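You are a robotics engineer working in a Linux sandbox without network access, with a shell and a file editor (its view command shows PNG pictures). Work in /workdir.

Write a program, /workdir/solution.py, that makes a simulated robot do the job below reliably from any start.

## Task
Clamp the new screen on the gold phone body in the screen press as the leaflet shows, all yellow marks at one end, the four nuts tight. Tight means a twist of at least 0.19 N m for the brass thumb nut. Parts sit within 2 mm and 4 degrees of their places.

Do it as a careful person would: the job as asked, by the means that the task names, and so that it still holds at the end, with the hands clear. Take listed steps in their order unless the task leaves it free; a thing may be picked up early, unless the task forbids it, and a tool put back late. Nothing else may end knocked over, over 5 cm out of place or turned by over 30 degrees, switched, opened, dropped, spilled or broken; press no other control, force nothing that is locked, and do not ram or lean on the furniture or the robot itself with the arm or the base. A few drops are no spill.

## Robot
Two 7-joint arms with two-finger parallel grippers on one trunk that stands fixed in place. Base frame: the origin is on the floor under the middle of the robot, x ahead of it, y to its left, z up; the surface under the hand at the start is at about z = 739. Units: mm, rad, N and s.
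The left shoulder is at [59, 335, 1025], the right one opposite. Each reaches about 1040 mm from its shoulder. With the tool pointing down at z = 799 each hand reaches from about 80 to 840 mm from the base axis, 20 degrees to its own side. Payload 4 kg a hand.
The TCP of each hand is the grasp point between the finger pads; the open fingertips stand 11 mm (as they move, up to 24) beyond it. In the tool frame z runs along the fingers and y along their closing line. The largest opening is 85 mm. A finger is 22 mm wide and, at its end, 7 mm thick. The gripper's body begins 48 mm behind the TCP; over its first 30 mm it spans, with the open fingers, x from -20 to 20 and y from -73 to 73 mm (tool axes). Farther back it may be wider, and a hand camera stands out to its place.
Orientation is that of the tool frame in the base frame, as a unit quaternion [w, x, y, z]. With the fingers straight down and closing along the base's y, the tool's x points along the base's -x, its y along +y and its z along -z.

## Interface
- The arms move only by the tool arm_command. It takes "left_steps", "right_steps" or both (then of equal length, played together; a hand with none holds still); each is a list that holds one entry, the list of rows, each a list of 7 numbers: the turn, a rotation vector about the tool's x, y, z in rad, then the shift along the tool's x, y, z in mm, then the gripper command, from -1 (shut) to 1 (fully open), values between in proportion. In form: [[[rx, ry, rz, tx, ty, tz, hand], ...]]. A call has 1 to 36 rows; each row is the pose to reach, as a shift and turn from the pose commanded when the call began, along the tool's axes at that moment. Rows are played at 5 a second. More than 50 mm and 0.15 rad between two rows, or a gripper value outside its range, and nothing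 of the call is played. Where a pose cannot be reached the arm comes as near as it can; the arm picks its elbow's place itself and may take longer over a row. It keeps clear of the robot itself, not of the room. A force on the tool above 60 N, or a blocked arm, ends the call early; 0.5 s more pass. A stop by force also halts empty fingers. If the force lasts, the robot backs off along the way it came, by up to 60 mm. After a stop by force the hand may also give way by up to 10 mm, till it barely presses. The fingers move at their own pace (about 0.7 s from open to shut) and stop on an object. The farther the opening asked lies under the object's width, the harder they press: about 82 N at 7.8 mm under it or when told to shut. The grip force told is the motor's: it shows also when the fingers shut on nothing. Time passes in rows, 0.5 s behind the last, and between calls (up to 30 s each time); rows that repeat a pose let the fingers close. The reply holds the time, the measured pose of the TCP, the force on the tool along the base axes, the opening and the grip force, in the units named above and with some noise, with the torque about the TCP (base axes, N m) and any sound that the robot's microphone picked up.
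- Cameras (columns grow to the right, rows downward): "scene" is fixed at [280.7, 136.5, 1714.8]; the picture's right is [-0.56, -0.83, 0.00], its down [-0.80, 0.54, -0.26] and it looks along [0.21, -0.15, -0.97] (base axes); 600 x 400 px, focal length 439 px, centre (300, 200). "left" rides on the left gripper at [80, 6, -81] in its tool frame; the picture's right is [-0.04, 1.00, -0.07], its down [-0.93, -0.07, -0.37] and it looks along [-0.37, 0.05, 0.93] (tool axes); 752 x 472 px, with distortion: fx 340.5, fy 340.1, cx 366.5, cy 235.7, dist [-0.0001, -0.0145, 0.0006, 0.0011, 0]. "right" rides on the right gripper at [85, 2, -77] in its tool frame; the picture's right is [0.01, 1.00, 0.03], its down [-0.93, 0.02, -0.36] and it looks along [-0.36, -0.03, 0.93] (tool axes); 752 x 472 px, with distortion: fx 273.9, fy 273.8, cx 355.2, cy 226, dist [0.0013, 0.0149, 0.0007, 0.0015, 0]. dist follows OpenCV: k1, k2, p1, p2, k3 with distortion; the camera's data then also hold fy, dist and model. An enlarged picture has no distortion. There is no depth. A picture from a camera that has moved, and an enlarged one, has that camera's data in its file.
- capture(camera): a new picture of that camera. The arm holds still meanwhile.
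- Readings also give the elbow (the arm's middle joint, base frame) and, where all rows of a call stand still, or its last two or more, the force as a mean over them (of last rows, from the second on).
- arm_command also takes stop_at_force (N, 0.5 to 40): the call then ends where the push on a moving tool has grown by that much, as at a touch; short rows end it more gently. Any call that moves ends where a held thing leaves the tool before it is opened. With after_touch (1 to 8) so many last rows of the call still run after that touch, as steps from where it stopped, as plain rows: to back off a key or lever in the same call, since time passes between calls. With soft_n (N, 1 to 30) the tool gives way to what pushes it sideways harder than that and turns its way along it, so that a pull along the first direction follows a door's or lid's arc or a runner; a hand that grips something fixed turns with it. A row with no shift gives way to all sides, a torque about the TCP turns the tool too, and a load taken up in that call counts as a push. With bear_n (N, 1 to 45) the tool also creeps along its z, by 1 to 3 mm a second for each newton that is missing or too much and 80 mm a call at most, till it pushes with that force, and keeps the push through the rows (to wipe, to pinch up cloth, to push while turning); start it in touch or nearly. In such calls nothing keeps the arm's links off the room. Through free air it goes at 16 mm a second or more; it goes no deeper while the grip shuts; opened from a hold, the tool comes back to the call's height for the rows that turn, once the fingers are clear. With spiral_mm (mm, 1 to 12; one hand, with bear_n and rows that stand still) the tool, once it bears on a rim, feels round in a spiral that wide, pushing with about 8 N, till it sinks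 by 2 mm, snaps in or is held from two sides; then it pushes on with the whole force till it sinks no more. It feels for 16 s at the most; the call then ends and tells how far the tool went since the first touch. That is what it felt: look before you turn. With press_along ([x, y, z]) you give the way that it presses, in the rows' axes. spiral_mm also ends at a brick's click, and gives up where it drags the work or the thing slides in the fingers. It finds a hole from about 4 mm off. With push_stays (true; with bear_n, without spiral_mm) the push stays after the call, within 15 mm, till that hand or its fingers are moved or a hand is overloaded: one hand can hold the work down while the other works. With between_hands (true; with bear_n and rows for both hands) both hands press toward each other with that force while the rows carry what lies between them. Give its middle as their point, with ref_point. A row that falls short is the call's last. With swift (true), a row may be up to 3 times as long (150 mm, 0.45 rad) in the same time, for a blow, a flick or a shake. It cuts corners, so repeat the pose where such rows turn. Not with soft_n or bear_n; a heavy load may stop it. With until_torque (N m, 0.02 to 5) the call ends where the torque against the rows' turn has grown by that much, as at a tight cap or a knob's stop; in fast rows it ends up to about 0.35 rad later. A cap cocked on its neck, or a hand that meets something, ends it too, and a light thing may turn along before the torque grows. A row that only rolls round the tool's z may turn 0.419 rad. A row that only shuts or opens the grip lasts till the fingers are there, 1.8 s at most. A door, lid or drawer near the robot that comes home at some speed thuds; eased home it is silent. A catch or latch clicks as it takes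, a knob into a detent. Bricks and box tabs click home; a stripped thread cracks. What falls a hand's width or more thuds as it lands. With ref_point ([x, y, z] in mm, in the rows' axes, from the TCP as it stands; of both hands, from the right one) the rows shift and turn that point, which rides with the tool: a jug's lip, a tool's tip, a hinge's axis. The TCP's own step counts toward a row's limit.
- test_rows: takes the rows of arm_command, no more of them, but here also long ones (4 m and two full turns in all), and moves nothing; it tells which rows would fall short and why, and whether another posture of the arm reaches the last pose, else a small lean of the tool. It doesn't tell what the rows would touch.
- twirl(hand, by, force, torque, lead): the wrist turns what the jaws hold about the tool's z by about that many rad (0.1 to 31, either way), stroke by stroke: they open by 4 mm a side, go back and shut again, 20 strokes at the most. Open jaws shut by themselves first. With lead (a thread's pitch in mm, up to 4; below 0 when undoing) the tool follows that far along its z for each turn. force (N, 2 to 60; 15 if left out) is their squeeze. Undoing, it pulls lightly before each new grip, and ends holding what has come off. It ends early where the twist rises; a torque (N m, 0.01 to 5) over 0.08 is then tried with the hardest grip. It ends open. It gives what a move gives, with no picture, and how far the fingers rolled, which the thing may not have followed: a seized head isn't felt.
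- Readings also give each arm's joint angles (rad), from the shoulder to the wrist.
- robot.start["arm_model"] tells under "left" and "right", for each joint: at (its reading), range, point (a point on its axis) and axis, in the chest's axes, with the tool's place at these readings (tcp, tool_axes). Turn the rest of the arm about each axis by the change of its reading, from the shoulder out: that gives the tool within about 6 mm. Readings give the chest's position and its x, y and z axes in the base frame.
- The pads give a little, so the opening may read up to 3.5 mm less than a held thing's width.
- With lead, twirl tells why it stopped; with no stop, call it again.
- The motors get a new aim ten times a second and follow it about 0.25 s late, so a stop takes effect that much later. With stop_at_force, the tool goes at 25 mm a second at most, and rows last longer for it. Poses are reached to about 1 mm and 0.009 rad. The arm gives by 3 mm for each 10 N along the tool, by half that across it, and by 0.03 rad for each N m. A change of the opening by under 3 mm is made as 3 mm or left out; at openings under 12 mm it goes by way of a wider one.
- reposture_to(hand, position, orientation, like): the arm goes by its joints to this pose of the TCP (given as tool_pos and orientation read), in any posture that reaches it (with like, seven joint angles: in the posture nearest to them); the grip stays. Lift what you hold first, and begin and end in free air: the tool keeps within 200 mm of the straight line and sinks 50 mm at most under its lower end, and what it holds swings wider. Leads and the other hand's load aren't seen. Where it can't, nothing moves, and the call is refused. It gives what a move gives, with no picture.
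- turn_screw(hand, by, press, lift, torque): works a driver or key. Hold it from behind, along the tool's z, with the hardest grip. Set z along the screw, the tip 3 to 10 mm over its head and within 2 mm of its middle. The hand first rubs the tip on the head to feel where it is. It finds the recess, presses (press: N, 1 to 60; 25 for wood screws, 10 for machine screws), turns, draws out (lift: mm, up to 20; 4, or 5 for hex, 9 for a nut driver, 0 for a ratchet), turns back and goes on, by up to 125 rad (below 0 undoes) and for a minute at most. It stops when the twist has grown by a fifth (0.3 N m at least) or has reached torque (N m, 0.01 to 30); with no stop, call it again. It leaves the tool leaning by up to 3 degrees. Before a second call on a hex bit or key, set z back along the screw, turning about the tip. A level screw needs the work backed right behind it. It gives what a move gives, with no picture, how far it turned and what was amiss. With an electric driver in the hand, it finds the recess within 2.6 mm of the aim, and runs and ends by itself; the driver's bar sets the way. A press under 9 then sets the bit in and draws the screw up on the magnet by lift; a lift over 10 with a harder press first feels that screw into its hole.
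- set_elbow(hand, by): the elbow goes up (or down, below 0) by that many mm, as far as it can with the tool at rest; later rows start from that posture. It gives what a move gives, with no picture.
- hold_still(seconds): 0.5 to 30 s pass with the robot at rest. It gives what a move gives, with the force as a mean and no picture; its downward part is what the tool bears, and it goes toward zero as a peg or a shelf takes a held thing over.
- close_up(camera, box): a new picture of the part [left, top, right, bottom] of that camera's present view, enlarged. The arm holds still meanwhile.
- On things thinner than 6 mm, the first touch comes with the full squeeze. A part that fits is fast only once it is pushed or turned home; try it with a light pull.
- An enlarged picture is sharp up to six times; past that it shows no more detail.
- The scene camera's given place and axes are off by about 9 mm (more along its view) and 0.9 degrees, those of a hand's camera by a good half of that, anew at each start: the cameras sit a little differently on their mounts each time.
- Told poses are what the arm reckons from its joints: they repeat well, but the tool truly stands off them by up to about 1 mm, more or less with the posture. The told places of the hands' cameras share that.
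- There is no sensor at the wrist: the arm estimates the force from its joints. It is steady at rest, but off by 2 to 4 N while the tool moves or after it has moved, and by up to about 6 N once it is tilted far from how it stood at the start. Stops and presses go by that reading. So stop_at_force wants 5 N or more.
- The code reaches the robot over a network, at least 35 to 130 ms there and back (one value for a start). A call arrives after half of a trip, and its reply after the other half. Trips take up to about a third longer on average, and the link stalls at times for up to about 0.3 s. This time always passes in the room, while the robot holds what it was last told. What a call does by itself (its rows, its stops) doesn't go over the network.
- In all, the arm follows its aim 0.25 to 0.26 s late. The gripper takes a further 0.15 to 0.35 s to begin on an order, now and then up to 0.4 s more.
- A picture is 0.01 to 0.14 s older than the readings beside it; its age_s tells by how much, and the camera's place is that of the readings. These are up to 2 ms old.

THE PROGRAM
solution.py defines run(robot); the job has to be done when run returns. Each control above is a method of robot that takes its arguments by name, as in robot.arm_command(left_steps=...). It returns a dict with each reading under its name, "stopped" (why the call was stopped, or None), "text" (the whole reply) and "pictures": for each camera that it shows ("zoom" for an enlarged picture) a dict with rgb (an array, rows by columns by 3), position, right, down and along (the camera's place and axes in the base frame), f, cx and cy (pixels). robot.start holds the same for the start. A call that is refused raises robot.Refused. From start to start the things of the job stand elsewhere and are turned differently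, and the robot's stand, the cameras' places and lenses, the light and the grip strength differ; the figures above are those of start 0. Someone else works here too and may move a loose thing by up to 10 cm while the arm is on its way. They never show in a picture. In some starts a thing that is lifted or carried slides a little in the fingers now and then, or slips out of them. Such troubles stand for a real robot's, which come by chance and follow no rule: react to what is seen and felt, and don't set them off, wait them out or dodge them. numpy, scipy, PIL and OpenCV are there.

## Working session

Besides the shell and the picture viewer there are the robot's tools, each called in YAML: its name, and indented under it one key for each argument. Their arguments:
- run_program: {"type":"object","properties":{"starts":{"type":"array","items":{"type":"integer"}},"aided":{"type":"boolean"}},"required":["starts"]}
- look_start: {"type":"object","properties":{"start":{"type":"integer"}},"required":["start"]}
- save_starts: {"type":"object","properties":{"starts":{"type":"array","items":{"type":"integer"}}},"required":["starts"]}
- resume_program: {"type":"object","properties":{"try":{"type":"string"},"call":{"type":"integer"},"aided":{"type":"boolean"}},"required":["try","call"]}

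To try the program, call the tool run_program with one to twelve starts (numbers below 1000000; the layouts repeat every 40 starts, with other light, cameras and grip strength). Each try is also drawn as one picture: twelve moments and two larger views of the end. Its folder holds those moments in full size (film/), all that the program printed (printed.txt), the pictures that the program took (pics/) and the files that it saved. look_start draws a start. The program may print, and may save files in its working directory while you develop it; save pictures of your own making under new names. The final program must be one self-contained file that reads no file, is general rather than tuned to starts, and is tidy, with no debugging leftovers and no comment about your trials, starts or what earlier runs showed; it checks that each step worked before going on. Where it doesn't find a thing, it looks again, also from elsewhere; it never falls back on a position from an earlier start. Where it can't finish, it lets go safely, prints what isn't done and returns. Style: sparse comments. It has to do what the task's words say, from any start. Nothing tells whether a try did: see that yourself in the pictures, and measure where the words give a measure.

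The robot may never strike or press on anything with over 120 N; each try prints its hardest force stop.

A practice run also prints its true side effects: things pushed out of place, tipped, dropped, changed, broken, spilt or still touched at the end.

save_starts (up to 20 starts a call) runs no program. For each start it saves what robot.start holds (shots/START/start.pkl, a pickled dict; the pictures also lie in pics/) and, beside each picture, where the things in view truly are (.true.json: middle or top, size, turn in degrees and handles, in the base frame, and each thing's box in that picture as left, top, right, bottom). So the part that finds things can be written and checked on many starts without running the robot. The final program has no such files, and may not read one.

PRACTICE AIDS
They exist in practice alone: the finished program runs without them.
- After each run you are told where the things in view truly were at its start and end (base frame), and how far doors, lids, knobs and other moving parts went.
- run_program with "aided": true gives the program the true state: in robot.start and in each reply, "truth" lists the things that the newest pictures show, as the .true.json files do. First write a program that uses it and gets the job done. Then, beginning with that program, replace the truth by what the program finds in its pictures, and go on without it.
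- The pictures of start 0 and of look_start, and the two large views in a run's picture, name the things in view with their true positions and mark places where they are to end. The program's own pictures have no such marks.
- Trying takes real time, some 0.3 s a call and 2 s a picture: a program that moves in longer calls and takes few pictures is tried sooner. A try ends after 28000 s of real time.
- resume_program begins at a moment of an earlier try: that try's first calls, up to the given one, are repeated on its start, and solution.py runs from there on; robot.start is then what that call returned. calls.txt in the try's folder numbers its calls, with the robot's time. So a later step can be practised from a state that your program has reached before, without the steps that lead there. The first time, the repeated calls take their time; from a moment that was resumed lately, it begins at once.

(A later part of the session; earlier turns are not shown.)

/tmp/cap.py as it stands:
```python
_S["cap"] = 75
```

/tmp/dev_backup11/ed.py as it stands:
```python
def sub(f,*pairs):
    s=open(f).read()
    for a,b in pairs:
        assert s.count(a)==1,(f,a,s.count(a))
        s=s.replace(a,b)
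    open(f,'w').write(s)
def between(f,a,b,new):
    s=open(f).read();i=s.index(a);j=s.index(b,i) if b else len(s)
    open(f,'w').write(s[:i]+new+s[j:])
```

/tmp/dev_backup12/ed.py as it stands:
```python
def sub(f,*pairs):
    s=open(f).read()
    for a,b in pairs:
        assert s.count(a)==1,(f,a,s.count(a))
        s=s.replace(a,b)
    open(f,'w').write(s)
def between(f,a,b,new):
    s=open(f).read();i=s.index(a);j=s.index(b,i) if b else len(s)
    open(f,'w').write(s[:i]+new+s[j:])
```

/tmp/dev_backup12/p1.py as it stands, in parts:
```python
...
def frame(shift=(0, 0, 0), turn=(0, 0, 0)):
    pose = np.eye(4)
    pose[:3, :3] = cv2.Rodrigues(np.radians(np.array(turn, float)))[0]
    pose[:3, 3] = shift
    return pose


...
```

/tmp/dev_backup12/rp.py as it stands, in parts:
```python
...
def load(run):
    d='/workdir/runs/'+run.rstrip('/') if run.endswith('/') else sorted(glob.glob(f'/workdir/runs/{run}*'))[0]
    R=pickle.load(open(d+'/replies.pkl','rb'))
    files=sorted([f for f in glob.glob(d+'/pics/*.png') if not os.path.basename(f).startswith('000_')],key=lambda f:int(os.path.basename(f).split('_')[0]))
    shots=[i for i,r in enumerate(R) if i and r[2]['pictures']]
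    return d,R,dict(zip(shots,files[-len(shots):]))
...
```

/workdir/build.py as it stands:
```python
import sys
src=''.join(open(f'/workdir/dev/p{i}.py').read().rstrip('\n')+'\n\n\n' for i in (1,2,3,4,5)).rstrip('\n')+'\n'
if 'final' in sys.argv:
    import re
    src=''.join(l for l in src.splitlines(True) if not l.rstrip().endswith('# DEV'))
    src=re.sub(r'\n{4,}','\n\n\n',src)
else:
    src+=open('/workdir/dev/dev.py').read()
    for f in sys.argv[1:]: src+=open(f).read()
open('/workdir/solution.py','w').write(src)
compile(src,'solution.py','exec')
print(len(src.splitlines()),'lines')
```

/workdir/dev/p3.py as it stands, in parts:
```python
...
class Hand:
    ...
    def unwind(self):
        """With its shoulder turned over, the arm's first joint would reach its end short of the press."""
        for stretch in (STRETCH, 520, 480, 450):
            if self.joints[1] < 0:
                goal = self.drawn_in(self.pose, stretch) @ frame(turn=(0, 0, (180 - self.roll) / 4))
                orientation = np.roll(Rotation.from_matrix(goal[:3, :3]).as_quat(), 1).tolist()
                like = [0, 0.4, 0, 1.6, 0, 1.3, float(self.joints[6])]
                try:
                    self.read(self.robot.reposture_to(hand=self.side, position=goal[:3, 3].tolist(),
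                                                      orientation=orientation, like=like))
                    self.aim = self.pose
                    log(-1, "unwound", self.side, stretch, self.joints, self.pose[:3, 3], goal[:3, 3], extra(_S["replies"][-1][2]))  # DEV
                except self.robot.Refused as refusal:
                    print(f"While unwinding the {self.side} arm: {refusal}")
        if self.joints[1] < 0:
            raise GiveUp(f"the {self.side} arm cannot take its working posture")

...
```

```bash
cd /workdir && sed -i "s/    T=None/    T=dict(centre=np.full(3,999.),yaw=0)/; s/Pool(4)/Pool(2)/" /tmp/all.py && time OMP_NUM_THREADS=1 python /tmp/all.py && python - <<'EOF'
import pickle,numpy as np
np.set_printoptions(precision=2,suppress=True,linewidth=200)
O=pickle.load(open('/tmp/all.pkl','rb'));print(len(O))
E=np.array([o['err'] for o in O]);N=np.array([o['n'] for o in O])
print('no first-view find',[(o['n'],np.round(o['sup'],2)) for o in O if np.isnan(o['err'][0])])
print(np.nanpercentile(E,[0,2,50,98,100],axis=0))
print('big',[(o['n'],o['err'],np.round(o['sup'],2)) for o in O if np.hypot(*o['err'][:2])>22 or abs(o['err'][2])>4])
def ext(name,fn):
    v=np.array([[fn(o[s]) for s in('left','right')] for o in O]);a=np.argsort(v.min(1));b=np.argsort(-v.max(1))
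    print(name,'median %.2f'%np.median(v),'low',[(int(N[i]),round(float(v[i].min()),2)) for i in a[:4]],'high',[(int(N[i]),round(float(v[i].max()),2)) for i in b[:4]])
ext('bright',lambda h:h['bright']);ext('grain',lambda h:h['grain']);ext('relgrain',lambda h:100*h['grain']/h['bright']);ext('sharp',lambda h:h['sharp']);ext('sat',lambda h:h['sat'])
ext('r/b',lambda h:h['white'][0]/h['white'][2]);ext('g',lambda h:2*h['white'][1]/(h['white'][0]+h['white'][2]));ext('f',lambda h:h['f']);ext('open',lambda h:h['opening'])
for i in range(6): ext('mount%d'%i,lambda h:h['mount'][i])
EOF
```

```text
200
no first-view find []
[[ -413.41 -1137.42   -94.49     0.88]
 [  -13.71   -14.3     -0.91     0.92]
 [   -0.17     0.25     0.11     1.  ]
 [   16.11    14.67     0.98     1.1 ]
 [   21.51    33.73     1.13     1.12]]
big [(14, array([ -330.16, -1030.38,   -89.73,     0.98]), array([0.79, 0.84])), (641, array([-21.63,  33.73,   0.38,   1.01]), array([0.92, 0.89])), (671, array([ -413.41, -1137.42,   -94.49,     1.08]), array([0.89, 0.87])), (721, array([-23.84,  17.48,   0.25,   0.99]), array([0.85, 0.83])), (773, array([ 21.51, -13.41,   0.09,   1.08]), array([0.96, 0.88]))]
bright median 128.33 low [(641, 86.67), (736, 88.33), (132, 89.67), (612, 90.67)] high [(716, 206.67), (618, 181.0), (770, 179.0), (616, 178.0)]
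grain median 0.76 low [(660, 0.44), (613, 0.45), (627, 0.45), (648, 0.46)] high [(751, 1.45), (721, 1.4), (701, 1.38), (611, 1.37)]
relgrain median 0.59 low [(618, 0.3), (770, 0.3), (9, 0.31), (646, 0.33)] high [(736, 1.31), (640, 1.3), (710, 1.3), (751, 1.29)]
sharp median 1.93 low [(733, 1.59), (648, 1.61), (771, 1.61), (708, 1.63)] high [(756, 2.42), (92, 2.26), (612, 2.25), (740, 2.23)]
sat median 0.00 low [(0, 0.0), (1, 0.0), (10, 0.0), (11, 0.0)] high [(716, 0.13), (646, 0.05), (701, 0.03), (661, 0.03)]
r/b median -0.00 low [(700, -0.03), (773, -0.03), (761, -0.03), (632, -0.03)] high [(606, 0.02), (628, 0.02), (723, 0.02), (613, 0.02)]
g median 0.00 low [(762, -0.05), (700, -0.05), (648, -0.04), (679, -0.04)] high [(772, 0.06), (653, 0.06), (0, 0.05), (765, 0.05)]
f median 316.30 low [(729, 260.2), (739, 264.5), (698, 265.8), (14, 266.4)] high [(650, 380.4), (600, 367.6), (608, 367.2), (658, 366.5)]
open median 85.20 low [(172, 85.0), (624, 85.0), (628, 85.0), (691, 85.0)] high [(10, 85.3), (13, 85.3), (132, 85.3), (15, 85.3)]
mount0 median 80.09 low [(691, 73.2), (751, 73.61), (655, 73.69), (726, 73.8)] high [(724, 87.84), (723, 87.3), (623, 87.1), (771, 87.1)]
mount1 median 0.42 low [(666, -7.56), (743, -7.25), (663, -7.15), (697, -6.94)] high [(764, 7.47), (132, 7.1), (680, 7.1), (718, 7.01)]
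mount2 median -78.26 low [(768, -82.0), (734, -82.0), (627, -81.98), (724, -81.97)] high [(19, -68.0), (741, -72.1), (674, -72.2), (1, -72.5)]
mount3 median -20.30 low [(16, -27.17), (732, -26.88), (735, -26.85), (1, -26.81)] high [(613, -12.83), (770, -13.07), (655, -13.31), (212, -13.97)]
mount4 median -20.09 low [(642, -26.59), (697, -26.19), (774, -26.19), (654, -25.99)] high [(672, -13.02), (620, -13.14), (764, -13.55), (635, -14.27)]
mount5 median 88.22 low [(629, 81.59), (648, 82.28), (745, 82.43), (767, 82.45)] high [(663, 95.15), (734, 94.86), (749, 94.75), (716, 94.66)]
real	3m50.984s
user	7m19.002s
sys	0m4.439s
```

```bash
cd /workdir && echo '_S["cap"] = 2400' > /tmp/cap.py; python build.py /tmp/cap.py; rm -rf /tmp/dev_backup13; cp -r dev /tmp/dev_backup13; df -h /workdir | tail -1
```

```text
1812 lines
/dev/vda        252G   11G   71G  13% /
```

run_program:
  starts: [716,641,736,751,733,648,700,772,729,650,673,698]

```text
start 716: the program ran to its end; ended at 832 s after 396 calls; force stops 0; side effects: none; picture: runs/058_start716/film.png
truly, at the start (base frame, mm): green mould end middle [674.0, 56.0, 763.0], turned 175.0 degrees; blue clamp bar middle [559.0, 255.0, 762.0], turned -77.0 degrees; green mould end middle [690.0, -68.0, 763.0], turned 11.0 degrees; blue clamp bar middle [609.0, -307.0, 762.0], turned 86.0 degrees; gold phone body middle [525.0, 158.0, 762.0], turned 94.0 degrees; new white screen middle [624.0, 163.0, 760.0], turned 93.0 degrees; orange foam pad middle [577.0, -208.0, 759.0], turned -85.0 degrees; black pressure plate middle [660.0, -187.0, 762.0], turned -67.0 degrees; brass thumb nut middle [533.0, 327.0, 758.0], turned 175.0 degrees; brass thumb nut middle [601.0, 332.0, 758.0], turned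 -152.0 degrees; brass thumb nut middle [583.0, -348.0, 758.0], turned -77.0 degrees; brass thumb nut middle [652.0, -370.0, 758.0], turned 44.0 degrees; blue contact plate middle [598.0, -492.0, 761.0], turned -99.0 degrees; screen press middle [584.0, -22.0, 778.0], turned -85.0 degrees; grey job board middle [612.0, -20.0, 752.0], turned -85.0 degrees; green radio board middle [671.0, -504.0, 760.0], turned -99.0 degrees
truly, at the end (base frame, mm): green mould end middle [578.0, 36.0, 775.0], turned 95.0 degrees; blue clamp bar middle [581.0, 8.0, 796.0], turned -85.0 degrees; green mould end middle [589.0, -81.0, 775.0], turned -85.0 degrees; blue clamp bar middle [585.0, -53.0, 796.0], turned 94.0 degrees; gold phone body middle [583.0, -22.0, 773.0], turned -85.0 degrees; new white screen middle [584.0, -22.0, 778.0], turned -85.0 degrees; orange foam pad middle [584.0, -22.0, 782.0], turned -85.0 degrees; black pressure plate middle [584.0, -22.0, 788.0], turned -85.0 degrees; brass thumb nut middle [535.0, 5.0, 806.0], turned -28.0 degrees; brass thumb nut middle [627.0, 12.0, 806.0], turned 2.0 degrees; brass thumb nut middle [632.0, -49.0, 806.0], turned 163.0 degrees; brass thumb nut middle [540.0, -57.0, 806.0], turned -61.0 degrees; blue contact plate middle [598.0, -492.0, 761.0], turned -99.0 degrees; green radio board middle [671.0, -504.0, 760.0], turned -99.0 degrees; beige job board middle [619.0, -623.0, 753.0], turned -99.0 degrees
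Trying the nut again: it is not where it was
 396  831.8 end: real 1397 cpu 24 retries 1

start 641: the program ran to its end; ended at 1021 s after 460 calls; force stops 0; side effects: none; picture: runs/058_start641/film.png
truly, at the start (base frame, mm): green mould end middle [786.0, -31.0, 749.0], turned -4.0 degrees; blue clamp bar middle [713.0, 200.0, 748.0], turned -94.0 degrees; green mould end middle [779.0, -138.0, 749.0], turned -4.0 degrees; blue clamp bar middle [661.0, -356.0, 748.0], turned 91.0 degrees; gold phone body middle [663.0, 106.0, 747.0], turned 79.0 degrees; new white screen middle [752.0, 101.0, 745.0], turned 94.0 degrees; orange foam pad middle [647.0, -256.0, 743.0], turned -94.0 degrees; black pressure plate middle [731.0, -262.0, 748.0], turned -94.0 degrees; brass thumb nut middle [673.0, 247.0, 743.0], turned -76.0 degrees; brass thumb nut middle [744.0, 236.0, 743.0], turned -101.0 degrees; brass thumb nut middle [650.0, -411.0, 743.0], turned 81.0 degrees; brass thumb nut middle [722.0, -402.0, 743.0], turned 61.0 degrees; blue contact plate middle [605.0, -547.0, 747.0], turned -93.0 degrees; green radio board middle [685.0, -551.0, 746.0], turned -93.0 degrees; screen press middle [682.0, -78.0, 766.0], turned -94.0 degrees; grey job board middle [710.0, -80.0, 737.0], turned -94.0 degrees
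truly, at the end (base frame, mm): green mould end middle [678.0, -145.0, 763.0], turned -94.0 degrees; blue clamp bar middle [679.0, -113.0, 786.0], turned -94.0 degrees; green mould end middle [686.0, -13.0, 763.0], turned 87.0 degrees; blue clamp bar middle [684.0, -44.0, 786.0], turned 86.0 degrees; gold phone body middle [682.0, -79.0, 760.0], turned -94.0 degrees; new white screen middle [683.0, -79.0, 766.0], turned -94.0 degrees; orange foam pad middle [682.0, -80.0, 770.0], turned -93.0 degrees; black pressure plate middle [682.0, -80.0, 777.0], turned -94.0 degrees; brass thumb nut middle [633.0, -41.0, 797.0], turned -46.0 degrees; brass thumb nut middle [736.0, -48.0, 797.0], turned -68.0 degrees; brass thumb nut middle [628.0, -110.0, 797.0], turned -158.0 degrees; brass thumb nut middle [731.0, -117.0, 797.0], turned 170.0 degrees; blue contact plate middle [605.0, -547.0, 747.0], turned -93.0 degrees; green radio board middle [685.0, -551.0, 746.0], turned -93.0 degrees; test fixture middle [618.0, -684.0, 756.0], turned -93.0 degrees
 460 1021.1 end: real 1434 cpu 41 retries 0

start 736: the program ran to its end; ended at 786 s after 372 calls; force stops 0; side effects: none; picture: runs/058_start736/film.png
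truly, at the start (base frame, mm): green mould end middle [767.0, 64.0, 748.0], turned 168.0 degrees; blue clamp bar middle [665.0, 274.0, 748.0], turned -83.0 degrees; green mould end middle [753.0, -41.0, 748.0], turned 178.0 degrees; blue clamp bar middle [660.0, -277.0, 748.0], turned 76.0 degrees; gold phone body middle [641.0, 165.0, 748.0], turned 81.0 degrees; new white screen middle [722.0, 177.0, 746.0], turned -91.0 degrees; orange foam pad middle [633.0, -182.0, 745.0], turned -91.0 degrees; black pressure plate middle [706.0, -182.0, 748.0], turned 82.0 degrees; brass thumb nut middle [663.0, 336.0, 744.0], turned 178.0 degrees; brass thumb nut middle [729.0, 318.0, 744.0], turned -11.0 degrees; brass thumb nut middle [623.0, -324.0, 744.0], turned 86.0 degrees; brass thumb nut middle [704.0, -350.0, 744.0], turned -90.0 degrees; blue contact plate middle [587.0, -463.0, 746.0], turned -90.0 degrees; screen press middle [660.0, -2.0, 764.0], turned -91.0 degrees; green radio board middle [661.0, -463.0, 746.0], turned -90.0 degrees; grey job board middle [688.0, -2.0, 738.0], turned -91.0 degrees
truly, at the end (base frame, mm): green mould end middle [662.0, 56.0, 761.0], turned 89.0 degrees; blue clamp bar middle [661.0, 28.0, 781.0], turned -91.0 degrees; green mould end middle [660.0, -60.0, 761.0], turned -92.0 degrees; blue clamp bar middle [660.0, -32.0, 781.0], turned 89.0 degrees; gold phone body middle [661.0, -2.0, 758.0], turned -92.0 degrees; new white screen middle [661.0, -2.0, 763.0], turned -91.0 degrees; orange foam pad middle [662.0, -2.0, 767.0], turned -92.0 degrees; black pressure plate middle [661.0, -1.0, 773.0], turned 89.0 degrees; brass thumb nut middle [616.0, 30.0, 791.0], turned -124.0 degrees; brass thumb nut middle [707.0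, 28.0, 791.0], turned 81.0 degrees; brass thumb nut middle [705.0, -33.0, 791.0], turned -59.0 degrees; brass thumb nut middle [614.0, -31.0, 791.0], turned 48.0 degrees; blue contact plate middle [587.0, -463.0, 746.0], turned -90.0 degrees; beige job board middle [629.0, -588.0, 739.0], turned -90.0 degrees
 372  786.0 end: real 1198 cpu 19 retries 0

start 751: the program ran to its end; ended at 862 s after 388 calls; force stops 0; side effects: none; picture: runs/058_start751/film.png
truly, at the start (base frame, mm): green mould end middle [696.0, -97.0, 765.0], turned 165.0 degrees; blue clamp bar middle [615.0, 138.0, 764.0], turned -94.0 degrees; green mould end middle [681.0, -191.0, 765.0], turned -14.0 degrees; blue clamp bar middle [568.0, -403.0, 764.0], turned 80.0 degrees; gold phone body middle [558.0, 45.0, 764.0], turned 80.0 degrees; new white screen middle [652.0, 43.0, 761.0], turned 93.0 degrees; orange foam pad middle [544.0, -305.0, 760.0], turned -94.0 degrees; black pressure plate middle [643.0, -315.0, 764.0], turned 81.0 degrees; brass thumb nut middle [597.0, 182.0, 760.0], turned 118.0 degrees; brass thumb nut middle [640.0, 176.0, 760.0], turned 46.0 degrees; brass thumb nut middle [533.0, -444.0, 760.0], turned 5.0 degrees; brass thumb nut middle [602.0, -468.0, 760.0], turned 5.0 degrees; blue contact plate middle [536.0, -578.0, 762.0], turned -92.0 degrees; green radio board middle [612.0, -580.0, 762.0], turned -92.0 degrees; screen press middle [581.0, -132.0, 782.0], turned -94.0 degrees; test fixture middle [551.0, -707.0, 771.0], turned -92.0 degrees
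truly, at the end (base frame, mm): green mould end middle [586.0, -69.0, 778.0], turned 86.0 degrees; blue clamp bar middle [578.0, -166.0, 801.0], turned -95.0 degrees; green mould end middle [576.0, -196.0, 778.0], turned -95.0 degrees; blue clamp bar middle [582.0, -99.0, 801.0], turned 86.0 degrees; gold phone body middle [581.0, -133.0, 776.0], turned -94.0 degrees; new white screen middle [582.0, -133.0, 781.0], turned -94.0 degrees; orange foam pad middle [580.0, -133.0, 786.0], turned -94.0 degrees; black pressure plate middle [581.0, -133.0, 792.0], turned 86.0 degrees; brass thumb nut middle [533.0, -95.0, 812.0], turned 70.0 degrees; brass thumb nut middle [633.0, -103.0, 812.0], turned 21.0 degrees; brass thumb nut middle [628.0, -170.0, 812.0], turned 40.0 degrees; brass thumb nut middle [528.0, -162.0, 812.0], turned 44.0 degrees; blue contact plate middle [536.0, -578.0, 762.0], turned -92.0 degrees; green radio board middle [612.0, -580.0, 762.0], turned -92.0 degrees; test fixture middle [551.0, -707.0, 771.0], turned -92.0 degrees; beige job board middle [575.0, -708.0, 754.0], turned -92.0 degrees
 388  861.9 end: real 1437 cpu 18 retries 0

start 733: the program ran to its end; ended at 854 s after 384 calls; force stops 0; side effects: none; picture: runs/058_start733/film.png
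truly, at the start (base frame, mm): green mould end middle [780.0, 14.0, 768.0], turned 15.0 degrees; blue clamp bar middle [677.0, 239.0, 767.0], turned -89.0 degrees; green mould end middle [779.0, -113.0, 768.0], turned -22.0 degrees; blue clamp bar middle [666.0, -330.0, 767.0], turned 95.0 degrees; gold phone body middle [733.0, -228.0, 767.0], turned 93.0 degrees; new white screen middle [729.0, 136.0, 764.0], turned 89.0 degrees; orange foam pad middle [648.0, -229.0, 764.0], turned -89.0 degrees; black pressure plate middle [625.0, 137.0, 767.0], turned -87.0 degrees; brass thumb nut middle [639.0, 274.0, 762.0], turned 60.0 degrees; brass thumb nut middle [728.0, 282.0, 762.0], turned 161.0 degrees; brass thumb nut middle [647.0, -398.0, 762.0], turned 83.0 degrees; brass thumb nut middle [729.0, -360.0, 762.0], turned -146.0 degrees; screen press middle [668.0, -46.0, 784.0], turned -89.0 degrees
truly, at the end (base frame, mm): green mould end middle [668.0, 18.0, 781.0], turned 91.0 degrees; blue clamp bar middle [668.0, -12.0, 803.0], turned -89.0 degrees; green mould end middle [670.0, -109.0, 781.0], turned -89.0 degrees; blue clamp bar middle [669.0, -78.0, 803.0], turned 91.0 degrees; gold phone body middle [669.0, -44.0, 779.0], turned -89.0 degrees; new white screen middle [669.0, -46.0, 784.0], turned -89.0 degrees; orange foam pad middle [668.0, -46.0, 788.0], turned -89.0 degrees; black pressure plate middle [669.0, -47.0, 795.0], turned -89.0 degrees; brass thumb nut middle [717.0, -12.0, 815.0], turned 146.0 degrees; brass thumb nut middle [618.0, -13.0, 815.0], turned -111.0 degrees; brass thumb nut middle [619.0, -79.0, 815.0], turned -106.0 degrees; brass thumb nut middle [718.0, -78.0, 815.0], turned 83.0 degrees; blue contact plate middle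 [634.0, -496.0, 765.0], turned -101.0 degrees; test fixture middle [630.0, -622.0, 773.0], turned -101.0 degrees; green radio board middle [707.0, -510.0, 764.0], turned -101.0 degrees; beige job board middle [652.0, -627.0, 757.0], turned -101.0 degrees
 384  854.4 end: real 1409 cpu 25 retries 0

start 648: the program ran to its end; ended at 916 s after 418 calls; force stops 0; side effects: none; picture: runs/058_start648/film.png
truly, at the start (base frame, mm): green mould end middle [765.0, -5.0, 752.0], turned 177.0 degrees; blue clamp bar middle [697.0, 227.0, 752.0], turned -92.0 degrees; green mould end middle [769.0, -103.0, 752.0], turned 171.0 degrees; blue clamp bar middle [681.0, -346.0, 752.0], turned -92.0 degrees; gold phone body middle [635.0, 125.0, 752.0], turned -83.0 degrees; new white screen middle [746.0, 119.0, 750.0], turned 92.0 degrees; orange foam pad middle [644.0, -243.0, 748.0], turned -92.0 degrees; black pressure plate middle [733.0, -245.0, 752.0], turned -92.0 degrees; brass thumb nut middle [674.0, 287.0, 747.0], turned 135.0 degrees; brass thumb nut middle [719.0, 273.0, 747.0], turned 168.0 degrees; brass thumb nut middle [630.0, -388.0, 747.0], turned 9.0 degrees; brass thumb nut middle [719.0, -416.0, 747.0], turned 163.0 degrees; blue contact plate middle [611.0, -521.0, 751.0], turned -95.0 degrees; screen press middle [674.0, -59.0, 768.0], turned -92.0 degrees; grey job board middle [704.0, -60.0, 742.0], turned -92.0 degrees; green radio board middle [692.0, -528.0, 751.0], turned -95.0 degrees
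truly, at the end (base frame, mm): green mould end middle [676.0, -1.0, 765.0], turned 88.0 degrees; blue clamp bar middle [673.0, -90.0, 785.0], turned -92.0 degrees; green mould end middle [672.0, -118.0, 765.0], turned -92.0 degrees; blue clamp bar middle [675.0, -29.0, 785.0], turned -92.0 degrees; gold phone body middle [673.0, -59.0, 762.0], turned -92.0 degrees; new white screen middle [673.0, -60.0, 767.0], turned -92.0 degrees; orange foam pad middle [673.0, -60.0, 771.0], turned -92.0 degrees; black pressure plate middle [673.0, -60.0, 777.0], turned -92.0 degrees; brass thumb nut middle [629.0, -27.0, 796.0], turned 82.0 degrees; brass thumb nut middle [720.0, -30.0, 796.0], turned 108.0 degrees; brass thumb nut middle [718.0, -91.0, 796.0], turned 75.0 degrees; brass thumb nut middle [626.0, -88.0, 796.0], turned -167.0 degrees; blue contact plate middle [611.0, -521.0, 751.0], turned -95.0 degrees; green radio board middle [692.0, -528.0, 751.0], turned -95.0 degrees; test fixture middle [621.0, -660.0, 761.0], turned -95.0 degrees; beige job board middle [646.0, -662.0, 743.0], turned -95.0 degrees
Trying the nut again: the fingers did not get hold
 418  915.9 end: real 1343 cpu 25 retries 1

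start 700: the program ran to its end; ended at 791 s after 368 calls; force stops 0; side effects: none; picture: runs/058_start700/film.png
truly, at the start (base frame, mm): green mould end middle [695.0, 58.0, 751.0], turned 8.0 degrees; blue clamp bar middle [594.0, 276.0, 751.0], turned -89.0 degrees; green mould end middle [685.0, -40.0, 751.0], turned -1.0 degrees; blue clamp bar middle [588.0, -278.0, 751.0], turned 104.0 degrees; gold phone body middle [557.0, 177.0, 751.0], turned -89.0 degrees; new white screen middle [642.0, 181.0, 749.0], turned -85.0 degrees; orange foam pad middle [562.0, -179.0, 748.0], turned -89.0 degrees; black pressure plate middle [664.0, -168.0, 751.0], turned 98.0 degrees; brass thumb nut middle [551.0, 333.0, 746.0], turned 121.0 degrees; brass thumb nut middle [636.0, 337.0, 746.0], turned -5.0 degrees; brass thumb nut middle [553.0, -324.0, 746.0], turned -106.0 degrees; brass thumb nut middle [631.0, -344.0, 746.0], turned 74.0 degrees; screen press middle [583.0, -1.0, 768.0], turned -89.0 degrees; grey job board middle [612.0, 0.0, 740.0], turned -89.0 degrees; green radio board middle [565.0, -469.0, 748.0], turned -68.0 degrees; blue contact plate middle [496.0, -496.0, 749.0], turned -68.0 degrees
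truly, at the end (base frame, mm): green mould end middle [584.0, 61.0, 764.0], turned 90.0 degrees; blue clamp bar middle [583.0, 32.0, 786.0], turned -90.0 degrees; green mould end middle [584.0, -62.0, 764.0], turned -90.0 degrees; blue clamp bar middle [584.0, -33.0, 786.0], turned 90.0 degrees; gold phone body middle [584.0, -2.0, 762.0], turned -90.0 degrees; new white screen middle [584.0, -1.0, 767.0], turned -90.0 degrees; orange foam pad middle [584.0, 0.0, 771.0], turned -90.0 degrees; black pressure plate middle [583.0, 0.0, 778.0], turned 90.0 degrees; brass thumb nut middle [535.0, 32.0, 797.0], turned -95.0 degrees; brass thumb nut middle [631.0, 32.0, 797.0], turned 130.0 degrees; brass thumb nut middle [631.0, -33.0, 797.0], turned 126.0 degrees; brass thumb nut middle [535.0, -33.0, 797.0], turned -49.0 degrees; blue contact plate middle [496.0, -496.0, 749.0], turned -68.0 degrees; green radio board middle [565.0, -469.0, 748.0], turned -68.0 degrees; beige job board middle [581.0, -598.0, 741.0], turned -68.0 degrees
 368  790.9 end: real 1325 cpu 18 retries 0

start 772: the program ran to its end; ended at 971 s after 338 calls; force stops 0; side effects: none; picture: runs/058_start772/film.png
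truly, at the start (base frame, mm): green mould end middle [666.0, 104.0, 755.0], turned -156.0 degrees; blue clamp bar middle [548.0, 294.0, 755.0], turned -74.0 degrees; green mould end middle [656.0, -24.0, 755.0], turned -1.0 degrees; blue clamp bar middle [585.0, -237.0, 755.0], turned 91.0 degrees; gold phone body middle [516.0, 197.0, 755.0], turned 93.0 degrees; new white screen middle [608.0, 203.0, 753.0], turned 103.0 degrees; orange foam pad middle [551.0, -148.0, 753.0], turned -85.0 degrees; black pressure plate middle [638.0, -140.0, 755.0], turned 70.0 degrees; brass thumb nut middle [497.0, 333.0, 750.0], turned 11.0 degrees; brass thumb nut middle [566.0, 351.0, 750.0], turned 173.0 degrees; brass thumb nut middle [555.0, -296.0, 750.0], turned 148.0 degrees; brass thumb nut middle [654.0, -276.0, 750.0], turned -45.0 degrees; screen press middle [559.0, 26.0, 770.0], turned -85.0 degrees; grey job board middle [588.0, 29.0, 745.0], turned -85.0 degrees; blue contact plate middle [582.0, -416.0, 754.0], turned -96.0 degrees; green radio board middle [658.0, -424.0, 754.0], turned -96.0 degrees
truly, at the end (base frame, mm): green mould end middle [556.0, 75.0, 767.0], turned 95.0 degrees; blue clamp bar middle [551.0, 286.0, 755.0], turned -74.0 degrees; green mould end middle [567.0, -38.0, 767.0], turned -85.0 degrees; blue clamp bar middle [586.0, -245.0, 755.0], turned 91.0 degrees; gold phone body middle [561.0, 19.0, 765.0], turned -85.0 degrees; new white screen middle [609.0, 131.0, 752.0], turned 5.0 degrees; orange foam pad middle [553.0, -156.0, 752.0], turned -85.0 degrees; black pressure plate middle [639.0, -148.0, 755.0], turned 70.0 degrees; brass thumb nut middle [500.0, 326.0, 750.0], turned 11.0 degrees; brass thumb nut middle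 [569.0, 343.0, 750.0], turned 172.0 degrees; brass thumb nut middle [556.0, -303.0, 750.0], turned 148.0 degrees; brass thumb nut middle [655.0, -284.0, 750.0], turned -45.0 degrees; blue contact plate middle [582.0, -416.0, 754.0], turned -96.0 degrees; green radio board middle [658.0, -424.0, 754.0], turned -96.0 degrees; beige job board middle [611.0, -549.0, 746.0], turned -96.0 degrees
Trying the screen again: it slipped out of the fingers
Trying the screen again: the fingers did not get hold
Trying the screen again: the fingers did not get hold
Trying the screen again: the fingers did not get hold
Trying the screen again: the fingers did not get hold
Trying the screen again: the fingers did not get hold
Trying the screen again: the fingers did not get hold
Trying the screen again: it is not where it was
Trying the screen again: it is not where it was
Trying the screen again: it is not where it was
Trying the screen again: it is not where it was
Trying the screen again: it is not where it was
Trying the screen again: it is not where it was
Trying the screen again: the fingers did not get hold
Not done, as the screen could not be fitted. Still to fit: screen, foam, plate, bar, bar, nut, nut, nut, nut.
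 338  970.8 end: real 1324 cpu 566 retries 14

start 729: the program ran to its end; ended at 1079 s after 472 calls; force stops 0; side effects: none; picture: runs/058_start729/film.png
truly, at the start (base frame, mm): green mould end middle [714.0, 97.0, 756.0], turned 2.0 degrees; blue clamp bar middle [594.0, 319.0, 755.0], turned -87.0 degrees; green mould end middle [717.0, -8.0, 756.0], turned 2.0 degrees; blue clamp bar middle [633.0, -232.0, 755.0], turned -88.0 degrees; gold phone body middle [582.0, 218.0, 754.0], turned 92.0 degrees; new white screen middle [670.0, 220.0, 752.0], turned 89.0 degrees; orange foam pad middle [592.0, -135.0, 749.0], turned -88.0 degrees; black pressure plate middle [679.0, -133.0, 755.0], turned 92.0 degrees; brass thumb nut middle [598.0, 362.0, 750.0], turned -177.0 degrees; brass thumb nut middle [664.0, 367.0, 750.0], turned 93.0 degrees; brass thumb nut middle [618.0, -281.0, 750.0], turned 108.0 degrees; brass thumb nut middle [682.0, -289.0, 750.0], turned -68.0 degrees; screen press middle [611.0, 42.0, 773.0], turned -88.0 degrees; blue contact plate middle [602.0, -446.0, 752.0], turned -103.0 degrees; grey job board middle [640.0, 43.0, 744.0], turned -88.0 degrees; green radio board middle [675.0, -463.0, 752.0], turned -103.0 degrees
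truly, at the end (base frame, mm): green mould end middle [610.0, 108.0, 770.0], turned 91.0 degrees; blue clamp bar middle [613.0, 9.0, 793.0], turned -89.0 degrees; green mould end middle [614.0, -23.0, 770.0], turned -89.0 degrees; blue clamp bar middle [612.0, 77.0, 793.0], turned 91.0 degrees; gold phone body middle [612.0, 43.0, 767.0], turned -89.0 degrees; new white screen middle [613.0, 42.0, 773.0], turned -88.0 degrees; orange foam pad middle [611.0, 43.0, 777.0], turned -89.0 degrees; black pressure plate middle [612.0, 42.0, 784.0], turned 91.0 degrees; brass thumb nut middle [561.0, 7.0, 805.0], turned 171.0 degrees; brass thumb nut middle [664.0, 10.0, 805.0], turned 79.0 degrees; brass thumb nut middle [559.0, 76.0, 805.0], turned -101.0 degrees; brass thumb nut middle [663.0, 79.0, 805.0], turned 50.0 degrees; blue contact plate middle [602.0, -446.0, 752.0], turned -103.0 degrees; test fixture middle [592.0, -574.0, 761.0], turned -103.0 degrees; beige job board middle [615.0, -579.0, 744.0], turned -103.0 degrees
Trying the bar again: it slipped out of the fingers
Trying the nut again: it slipped out of the fingers
Trying the nut again: it slipped out of the fingers
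 472 1078.6 end: real 1577 cpu 34 retries 3

start 650: the program ran to its end; ended at 1027 s after 475 calls; force stops 0; side effects: none; picture: runs/058_start650/film.png
truly, at the start (base frame, mm): green mould end middle [743.0, 49.0, 757.0], turned 21.0 degrees; blue clamp bar middle [636.0, 265.0, 756.0], turned -87.0 degrees; green mould end middle [736.0, -83.0, 757.0], turned 172.0 degrees; blue clamp bar middle [664.0, -298.0, 756.0], turned 74.0 degrees; gold phone body middle [715.0, -211.0, 756.0], turned 106.0 degrees; new white screen middle [684.0, 165.0, 754.0], turned -102.0 degrees; orange foam pad middle [621.0, -200.0, 753.0], turned -87.0 degrees; black pressure plate middle [595.0, 151.0, 756.0], turned 93.0 degrees; brass thumb nut middle [583.0, 309.0, 752.0], turned -125.0 degrees; brass thumb nut middle [649.0, 321.0, 752.0], turned 16.0 degrees; brass thumb nut middle [618.0, -333.0, 752.0], turned 14.0 degrees; brass thumb nut middle [683.0, -364.0, 752.0], turned 16.0 degrees; blue contact plate middle [658.0, -483.0, 755.0], turned -91.0 degrees; green radio board middle [735.0, -484.0, 755.0], turned -91.0 degrees; screen press middle [636.0, -18.0, 773.0], turned -87.0 degrees; grey job board middle [665.0, -16.0, 746.0], turned -87.0 degrees
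truly, at the end (base frame, mm): green mould end middle [634.0, 42.0, 769.0], turned 92.0 degrees; blue clamp bar middle [638.0, -50.0, 791.0], turned -88.0 degrees; green mould end middle [640.0, -78.0, 769.0], turned -87.0 degrees; blue clamp bar middle [635.0, 13.0, 791.0], turned 92.0 degrees; gold phone body middle [637.0, -18.0, 767.0], turned -87.0 degrees; new white screen middle [637.0, -18.0, 772.0], turned -87.0 degrees; orange foam pad middle [637.0, -18.0, 776.0], turned -88.0 degrees; black pressure plate middle [637.0, -17.0, 783.0], turned 92.0 degrees; brass thumb nut middle [591.0, -52.0, 801.0], turned -160.0 degrees; brass thumb nut middle [686.0, -48.0, 801.0], turned -24.0 degrees; brass thumb nut middle [683.0, 15.0, 801.0], turned 143.0 degrees; brass thumb nut middle [589.0, 11.0, 801.0], turned 71.0 degrees; blue contact plate middle [658.0, -483.0, 755.0], turned -91.0 degrees
Trying the plate again: it does not sit in its place
Trying the nut again: the fingers did not get hold
 475 1026.6 end: real 1711 cpu 45 retries 2

start 673: the program ran to its end; ended at 1042 s after 491 calls; force stops 0; side effects: none; picture: runs/058_start673/film.png
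truly, at the start (base frame, mm): green mould end middle [726.0, -103.0, 768.0], turned 3.0 degrees; blue clamp bar middle [652.0, 120.0, 767.0], turned 86.0 degrees; green mould end middle [707.0, -206.0, 768.0], turned -6.0 degrees; blue clamp bar middle [600.0, -414.0, 767.0], turned -96.0 degrees; gold phone body middle [606.0, 29.0, 766.0], turned 84.0 degrees; new white screen middle [689.0, 22.0, 764.0], turned 87.0 degrees; orange foam pad middle [572.0, -315.0, 761.0], turned -96.0 degrees; black pressure plate middle [669.0, -327.0, 767.0], turned -101.0 degrees; brass thumb nut middle [613.0, 183.0, 762.0], turned -60.0 degrees; brass thumb nut middle [704.0, 161.0, 762.0], turned 113.0 degrees; brass thumb nut middle [551.0, -473.0, 762.0], turned 48.0 degrees; brass thumb nut middle [636.0, -474.0, 762.0], turned -31.0 degrees; blue contact plate middle [532.0, -570.0, 765.0], turned -95.0 degrees; screen press middle [612.0, -145.0, 785.0], turned -96.0 degrees
truly, at the end (base frame, mm): green mould end middle [607.0, -212.0, 781.0], turned -95.0 degrees; blue clamp bar middle [610.0, -181.0, 804.0], turned 84.0 degrees; green mould end middle [619.0, -81.0, 781.0], turned 85.0 degrees; blue clamp bar middle [617.0, -113.0, 804.0], turned -96.0 degrees; gold phone body middle [613.0, -147.0, 779.0], turned -96.0 degrees; new white screen middle [612.0, -146.0, 785.0], turned -95.0 degrees; orange foam pad middle [614.0, -146.0, 789.0], turned -96.0 degrees; black pressure plate middle [614.0, -146.0, 796.0], turned -95.0 degrees; brass thumb nut middle [565.0, -108.0, 816.0], turned 39.0 degrees; brass thumb nut middle [667.0, -118.0, 816.0], turned -152.0 degrees; brass thumb nut middle [558.0, -176.0, 816.0], turned -123.0 degrees; brass thumb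 nut middle [661.0, -186.0, 816.0], turned 139.0 degrees; blue contact plate middle [532.0, -570.0, 765.0], turned -95.0 degrees; green radio board middle [612.0, -577.0, 765.0], turned -95.0 degrees; test fixture middle [540.0, -707.0, 775.0], turned -95.0 degrees; beige job board middle [565.0, -709.0, 757.0], turned -95.0 degrees
   1    6.4 unwound right 726 [-0.27  0.1  -0.22  1.57  0.02  1.47  2.54] [ 412.  -355.1 1104. ] [ 411.8 -354.8 1104. ] 
 491 1041.9 end: real 1702 cpu 32 retries 0

start 698: the program ran to its end; ended at 913 s after 386 calls; force stops 0; side effects: none; picture: runs/058_start698/film.png
truly, at the start (base frame, mm): green mould end middle [744.0, 162.0, 761.0], turned 176.0 degrees; blue clamp bar middle [646.0, 367.0, 761.0], turned 99.0 degrees; green mould end middle [752.0, 50.0, 761.0], turned -174.0 degrees; blue clamp bar middle [685.0, -175.0, 761.0], turned 101.0 degrees; gold phone body middle [621.0, 265.0, 760.0], turned 98.0 degrees; new white screen middle [693.0, 269.0, 758.0], turned 99.0 degrees; orange foam pad middle [626.0, -85.0, 758.0], turned -87.0 degrees; black pressure plate middle [725.0, -71.0, 761.0], turned -80.0 degrees; brass thumb nut middle [603.0, 422.0, 756.0], turned 168.0 degrees; brass thumb nut middle [663.0, 421.0, 756.0], turned -133.0 degrees; brass thumb nut middle [633.0, -223.0, 756.0], turned 68.0 degrees; brass thumb nut middle [699.0, -211.0, 756.0], turned 106.0 degrees; screen press middle [641.0, 90.0, 777.0], turned -87.0 degrees; grey job board middle [671.0, 92.0, 750.0], turned -87.0 degrees; blue contact plate middle [602.0, -433.0, 759.0], turned -72.0 degrees; green radio board middle [675.0, -410.0, 759.0], turned -72.0 degrees
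truly, at the end (base frame, mm): green mould end middle [639.0, 151.0, 773.0], turned 93.0 degrees; blue clamp bar middle [640.0, 122.0, 795.0], turned 93.0 degrees; green mould end middle [645.0, 31.0, 773.0], turned -87.0 degrees; blue clamp bar middle [644.0, 60.0, 795.0], turned 93.0 degrees; gold phone body middle [642.0, 91.0, 771.0], turned -87.0 degrees; new white screen middle [642.0, 91.0, 776.0], turned -87.0 degrees; orange foam pad middle [642.0, 91.0, 780.0], turned -87.0 degrees; black pressure plate middle [642.0, 91.0, 787.0], turned -86.0 degrees; brass thumb nut middle [687.0, 125.0, 805.0], turned -27.0 degrees; brass thumb nut middle [690.0, 62.0, 805.0], turned 35.0 degrees; brass thumb nut middle [597.0, 57.0, 805.0], turned 4.0 degrees; brass thumb nut middle [593.0, 119.0, 805.0], turned 15.0 degrees; blue contact plate middle [602.0, -433.0, 759.0], turned -72.0 degrees; green radio board middle [675.0, -410.0, 759.0], turned -72.0 degrees
   1    8.6 unwound left 726 [-0.68  0.53 -1.36  1.41  0.52  1.6   3.07] [ 466.3  280.4 1093.5] [ 465.9  280.2 1093.4] 
 386  913.2 end: real 1381 cpu 17 retries 0
```

```bash
cd /workdir && python - <<'EOF'
import sys; sys.path.insert(0,'dev')
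from ed import sub
sub('dev/p3.py',('frame(turn=(0, 0, (180 - self.roll) / 4))','frame(turn=(0, 0, self.sign * (self.roll - 180) / 4))'))
EOF
grep -E "^[01]\|" runs/058_start772/log.txt | awk '$2>=100' | grep -v " inf$" | cut -c1-215 | head -90
```

```text
0| 100  186.8 RETRY screen the fingers did not get hold
1| 107  199.3 inspect screen (-108.2 52.4 -2.9 y89.5 s14.3) 3 0.92 (-108.3 52.7 -2.9 y89.9 s14.1) 
1| 107  199.3 plan screen ways_to_seat 10.2 left w 54/65 [ 0.  -0.  17.9] tilt -0 lean 14 roll 183 | tilt -0 lean 0 roll 127 | (0.0 0.0 14.6 y0.0 s0.0)
1| 109  202.1 locate screen (-108.5 52.8 -3.2 y90.0 s14.2) 0.97 c1.00 [ 0.08  0.31 -0.19] [-0.09  0.01  0.02] 
1| 111  207.7 gripped screen 54.2 50.1 [-2.9  5.7  2.5] [-0.51  6.37  1.14]
0| 112  209.3 RETRY screen the fingers did not get hold
1| 119  221.7 inspect screen (-108.5 52.8 -3.2 y90.0 s14.2) 3 0.96 (-106.8 53.2 -3.2 y89.8 s14.2) 
1| 119  221.7 plan screen ways_to_seat 14.2 left w 54/65 [ 6.54 -0.89 16.7 ] tilt -0 lean 12 roll 188 | tilt -0 lean -2 roll 130 | (0.0 0.0 14.6 y0.0 s0.0)
1| 121  224.7 locate screen (-107.0 53.1 -2.8 y89.9 s14.3) 0.95 c1.00 [-0.11  0.08  0.41] [-0.13  0.06  0.04] 
1| 123  234.5 gripped screen 54.2 57.9 [-0.7  3.4  2. ] [0.12 3.95 0.9 ]
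0| 124  236.5 RETRY screen the fingers did not get hold
1| 131  249.0 inspect screen (-107.0 53.1 -2.8 y89.9 s14.3) 3 0.94 (-106.9 53.7 -3.2 y89.9 s14.1) 
1| 131  249.0 plan screen ways_to_seat 16.1 left w 54/65 [ 6.54 -0.89 16.7 ] tilt -0 lean 12 roll 188 | tilt -0 lean -2 roll 130 | (0.0 0.0 14.6 y0.0 s0.0)
1| 131  249.0 plan screen ways_aside 24.9 left w 54/65 [18.68 -0.89 16.7 ] tilt -0 lean 12 roll 188 | tilt -0 lean -2 roll 182 | (-79.8 -145.1 -15.3 y45.0 s0.0)
1| 133  253.8 locate screen (-107.1 53.7 -3.3 y89.9 s14.2) 0.95 c1.00 [ 0.04  0.22 -0.04] [-0.12  0.05  0.01] 
1| 135  263.3 gripped screen 54.2 57.9 [-0.6  3.8  2.5] [-0.4   3.74  1.04]
0| 136  264.9 RETRY screen the fingers did not get hold
1| 144  279.4 inspect screen (-107.1 53.7 -3.3 y89.9 s14.2) 3 0.95 (-106.6 54.2 -3.2 y89.8 s14.2) 
1| 144  279.4 plan screen ways_to_seat 14.2 left w 54/65 [-6.54 -0.89 16.7 ] tilt -0 lean 12 roll 188 | tilt -0 lean -2 roll 129 | (0.0 0.0 14.6 y0.0 s0.0)
1| 146  283.8 locate screen (-106.5 54.2 -3.1 y89.9 s14.4) 1.00 c1.00 [ 0.03 -0.11  0.12] [-0.18  0.2   0.1 ] 
1| 148  293.3 gripped screen 54.2 51.3 [-1.6  8.7  5.4] [0.09 5.1  2.19]
0| 149  295.4 RETRY screen the fingers did not get hold
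1| 157  309.9 inspect screen (-106.5 54.2 -3.1 y89.9 s14.4) 3 0.95 (-102.6 60.9 -3.2 y89.6 s14.5) 
1| 157  309.9 plan screen ways_to_seat 17.4 left w 54/65 [ 0.   -0.89 16.7 ] tilt 0 lean 12 roll 188 | tilt -0 lean -2 roll 129 | (0.0 0.0 14.6 y0.0 s0.0)
1| 157  309.9 plan screen ways_aside 25.3 left w 54/65 [18.68 -0.89 16.7 ] tilt 0 lean 12 roll 188 | tilt -0 lean -2 roll 182 | (-79.8 -145.1 -15.3 y45.0 s0.0)
1| 159  316.2 locate screen (-102.7 61.1 -2.9 y89.6 s14.6) 0.97 c1.00 [0.12 0.08 0.3 ] [-0.14  0.25  0.06] 
1| 161  321.8 gripped screen 54.2 50.4 [0.2 7.6 6.1] [0.33 5.27 2.81]
0| 162  323.6 RETRY screen the fingers did not get hold
1| 170  338.1 inspect screen (-102.7 61.1 -2.9 y89.6 s14.6) 3 0.70
1| 174  373.7 found screen (-100.4 59.7 3.6 y89.4 s0.1) 0.65 
1| 174  373.7 plan screen ways_to_seat 4.3 left w 54/65 [ 0.   -0.   16.59] tilt -0 lean -0 roll 205 | tilt -0 lean 0 roll 127 | (0.0 0.0 14.6 y0.0 s0.0)
1| 177  381.1 locate screen (-99.6 60.3 -1.5 y88.4 s0.5) 0.46 c1.00 [ 0.63 -0.83 -5.07] [-0.1   0.38 -0.92] 
0| 177  381.1 RETRY screen it is not where it was
1| 183  391.8 inspect screen (-100.4 59.7 3.6 y89.4 s0.1) 3 0.70
1| 187  427.2 found screen (-101.5 61.2 6.0 y89.3 s0.2) 0.64 
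1| 187  427.2 plan screen ways_to_seat 3.2 left w 54/65 [ 0.   -0.   16.59] tilt -0 lean 0 roll 205 | tilt -0 lean 0 roll 127 | (0.0 0.0 14.6 y0.0 s0.0)
1| 189  432.8 locate screen (-100.4 61.5 5.4 y89.6 s0.5) 0.53 c0.72 [ 0.28 -1.04 -0.62] [-0.2  -0.36  0.3 ] 
0| 189  432.8 RETRY screen it is not where it was
1| 195  443.4 inspect screen (-101.5 61.2 6.0 y89.3 s0.2) 3 0.70
1| 199  478.9 found screen (-100.9 61.1 4.2 y89.4 s0.3) 0.67 
1| 199  478.9 plan screen ways_to_seat 4.1 left w 54/65 [-6.54 -0.   16.59] tilt -0 lean 0 roll 205 | tilt -0 lean 0 roll 127 | (0.0 0.0 14.6 y0.0 s0.0)
1| 201  484.4 locate screen (-99.8 60.3 -1.2 y88.8 s0.5) 0.52 c1.00 [-0.81 -1.15 -5.39] [-0.23  0.02 -0.64] 
0| 201  484.4 RETRY screen it is not where it was
1| 207  495.1 inspect screen (-100.9 61.1 4.2 y89.4 s0.3) 3 0.70
1| 215  535.3 found screen (-100.4 60.3 2.0 y89.4 s0.2) 0.75 
1| 215  535.3 plan screen ways_to_seat 6.5 left w 54/65 [ 6.54 -0.   16.59] tilt -0 lean 0 roll 205 | tilt -0 lean 0 roll 128 | (0.0 0.0 14.6 y0.0 s0.0)
1| 217  540.8 locate screen (-98.1 60.4 -2.0 y89.7 s0.4) 0.52 c1.00 [ 0.14 -2.29 -4.01] [-0.17  0.05  0.29] 
0| 217  540.8 RETRY screen it is not where it was
1| 223  551.4 inspect screen (-100.4 60.3 2.0 y89.4 s0.2) 3 0.70
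1| 231  591.7 found screen (-100.4 60.1 2.1 y89.4 s0.2) 0.71 
1| 231  591.7 plan screen ways_to_seat 6.9 left w 54/65 [ 0.   -0.   16.59] tilt -0 lean 0 roll 205 | tilt -0 lean 0 roll 127 | (0.0 0.0 14.6 y0.0 s0.0)
1| 233  597.2 locate screen (-98.1 60.1 -2.9 y89.7 s0.6) 0.49 c1.00 [ 0.04 -2.3  -5.05] [-0.09  0.46  0.34] 
0| 233  597.2 RETRY screen it is not where it was
1| 239  607.8 inspect screen (-100.4 60.1 2.1 y89.4 s0.2) 3 0.70
1| 247  648.0 found screen (-100.4 60.1 2.6 y89.4 s0.2) 0.70 
1| 247  648.0 plan screen ways_to_seat 6.6 left w 54/65 [-6.54 -0.   16.59] tilt -0 lean 0 roll 205 | tilt -0 lean 0 roll 127 | (0.0 0.0 14.6 y0.0 s0.0)
1| 249  653.5 locate screen (-98.0 60.2 -2.6 y89.7 s0.5) 0.52 c1.00 [ 0.08 -2.41 -5.25] [-0.1   0.34  0.31] 
0| 249  653.5 RETRY screen it is not where it was
1| 255  664.1 inspect screen (-100.4 60.1 2.6 y89.4 s0.2) 3 0.70
1| 289  743.7 inspect screen (-100.2 60.2 1.6 y89.2 s0.4) 3 0.70
1| 295  783.7 inspect screen (11.3 1.5 12.6 y-0.2 s0.2) 3 0.70
1| 301  824.6 inspect screen (-309.3 -16.1 23.8 y-84.0 s0.0) 3 0.70
1| 308  852.0 inspect screen (163.2 -21.7 23.8 y180.0 s0.0) 3 0.70
1| 314  892.6 inspect screen (316.2 -5.7 23.8 y-96.0 s0.0) 3 0.70
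1| 321  921.7 inspect screen (-307.7 76.9 9.8 y84.0 s0.0) 3 0.70
1| 325  942.9 found screen (-100.5 60.4 2.4 y89.4 s0.2) 0.76 
1| 325  942.9 plan screen ways_to_seat 7.0 left w 54/65 [ 6.54 -0.   16.59] tilt -0 lean 0 roll 205 | tilt -0 lean 0 roll 128 | (0.0 0.0 14.6 y0.0 s0.0)
1| 327  948.4 locate screen (-98.2 60.0 -2.4 y89.7 s0.5) 0.57 c1.00 [-0.38 -2.27 -4.81] [-0.16  0.21  0.26] 
0| 327  948.4 placed screen off [-106.68   58.34  -16.96] [-0.56  0.   90.25]
1| 329  953.8 gripped screen 54.2 50.1 [ 1.  -4.7  7.5] [ 0.97 -4.32  5.62]
0| 330  955.6 RETRY screen the fingers did not get hold
1| 337  967.7 inspect screen (-106.7 58.3 -2.4 y90.3 s0.5) 3 0.95 (-107.9 58.3 -2.9 y90.2 s14.3) 
```

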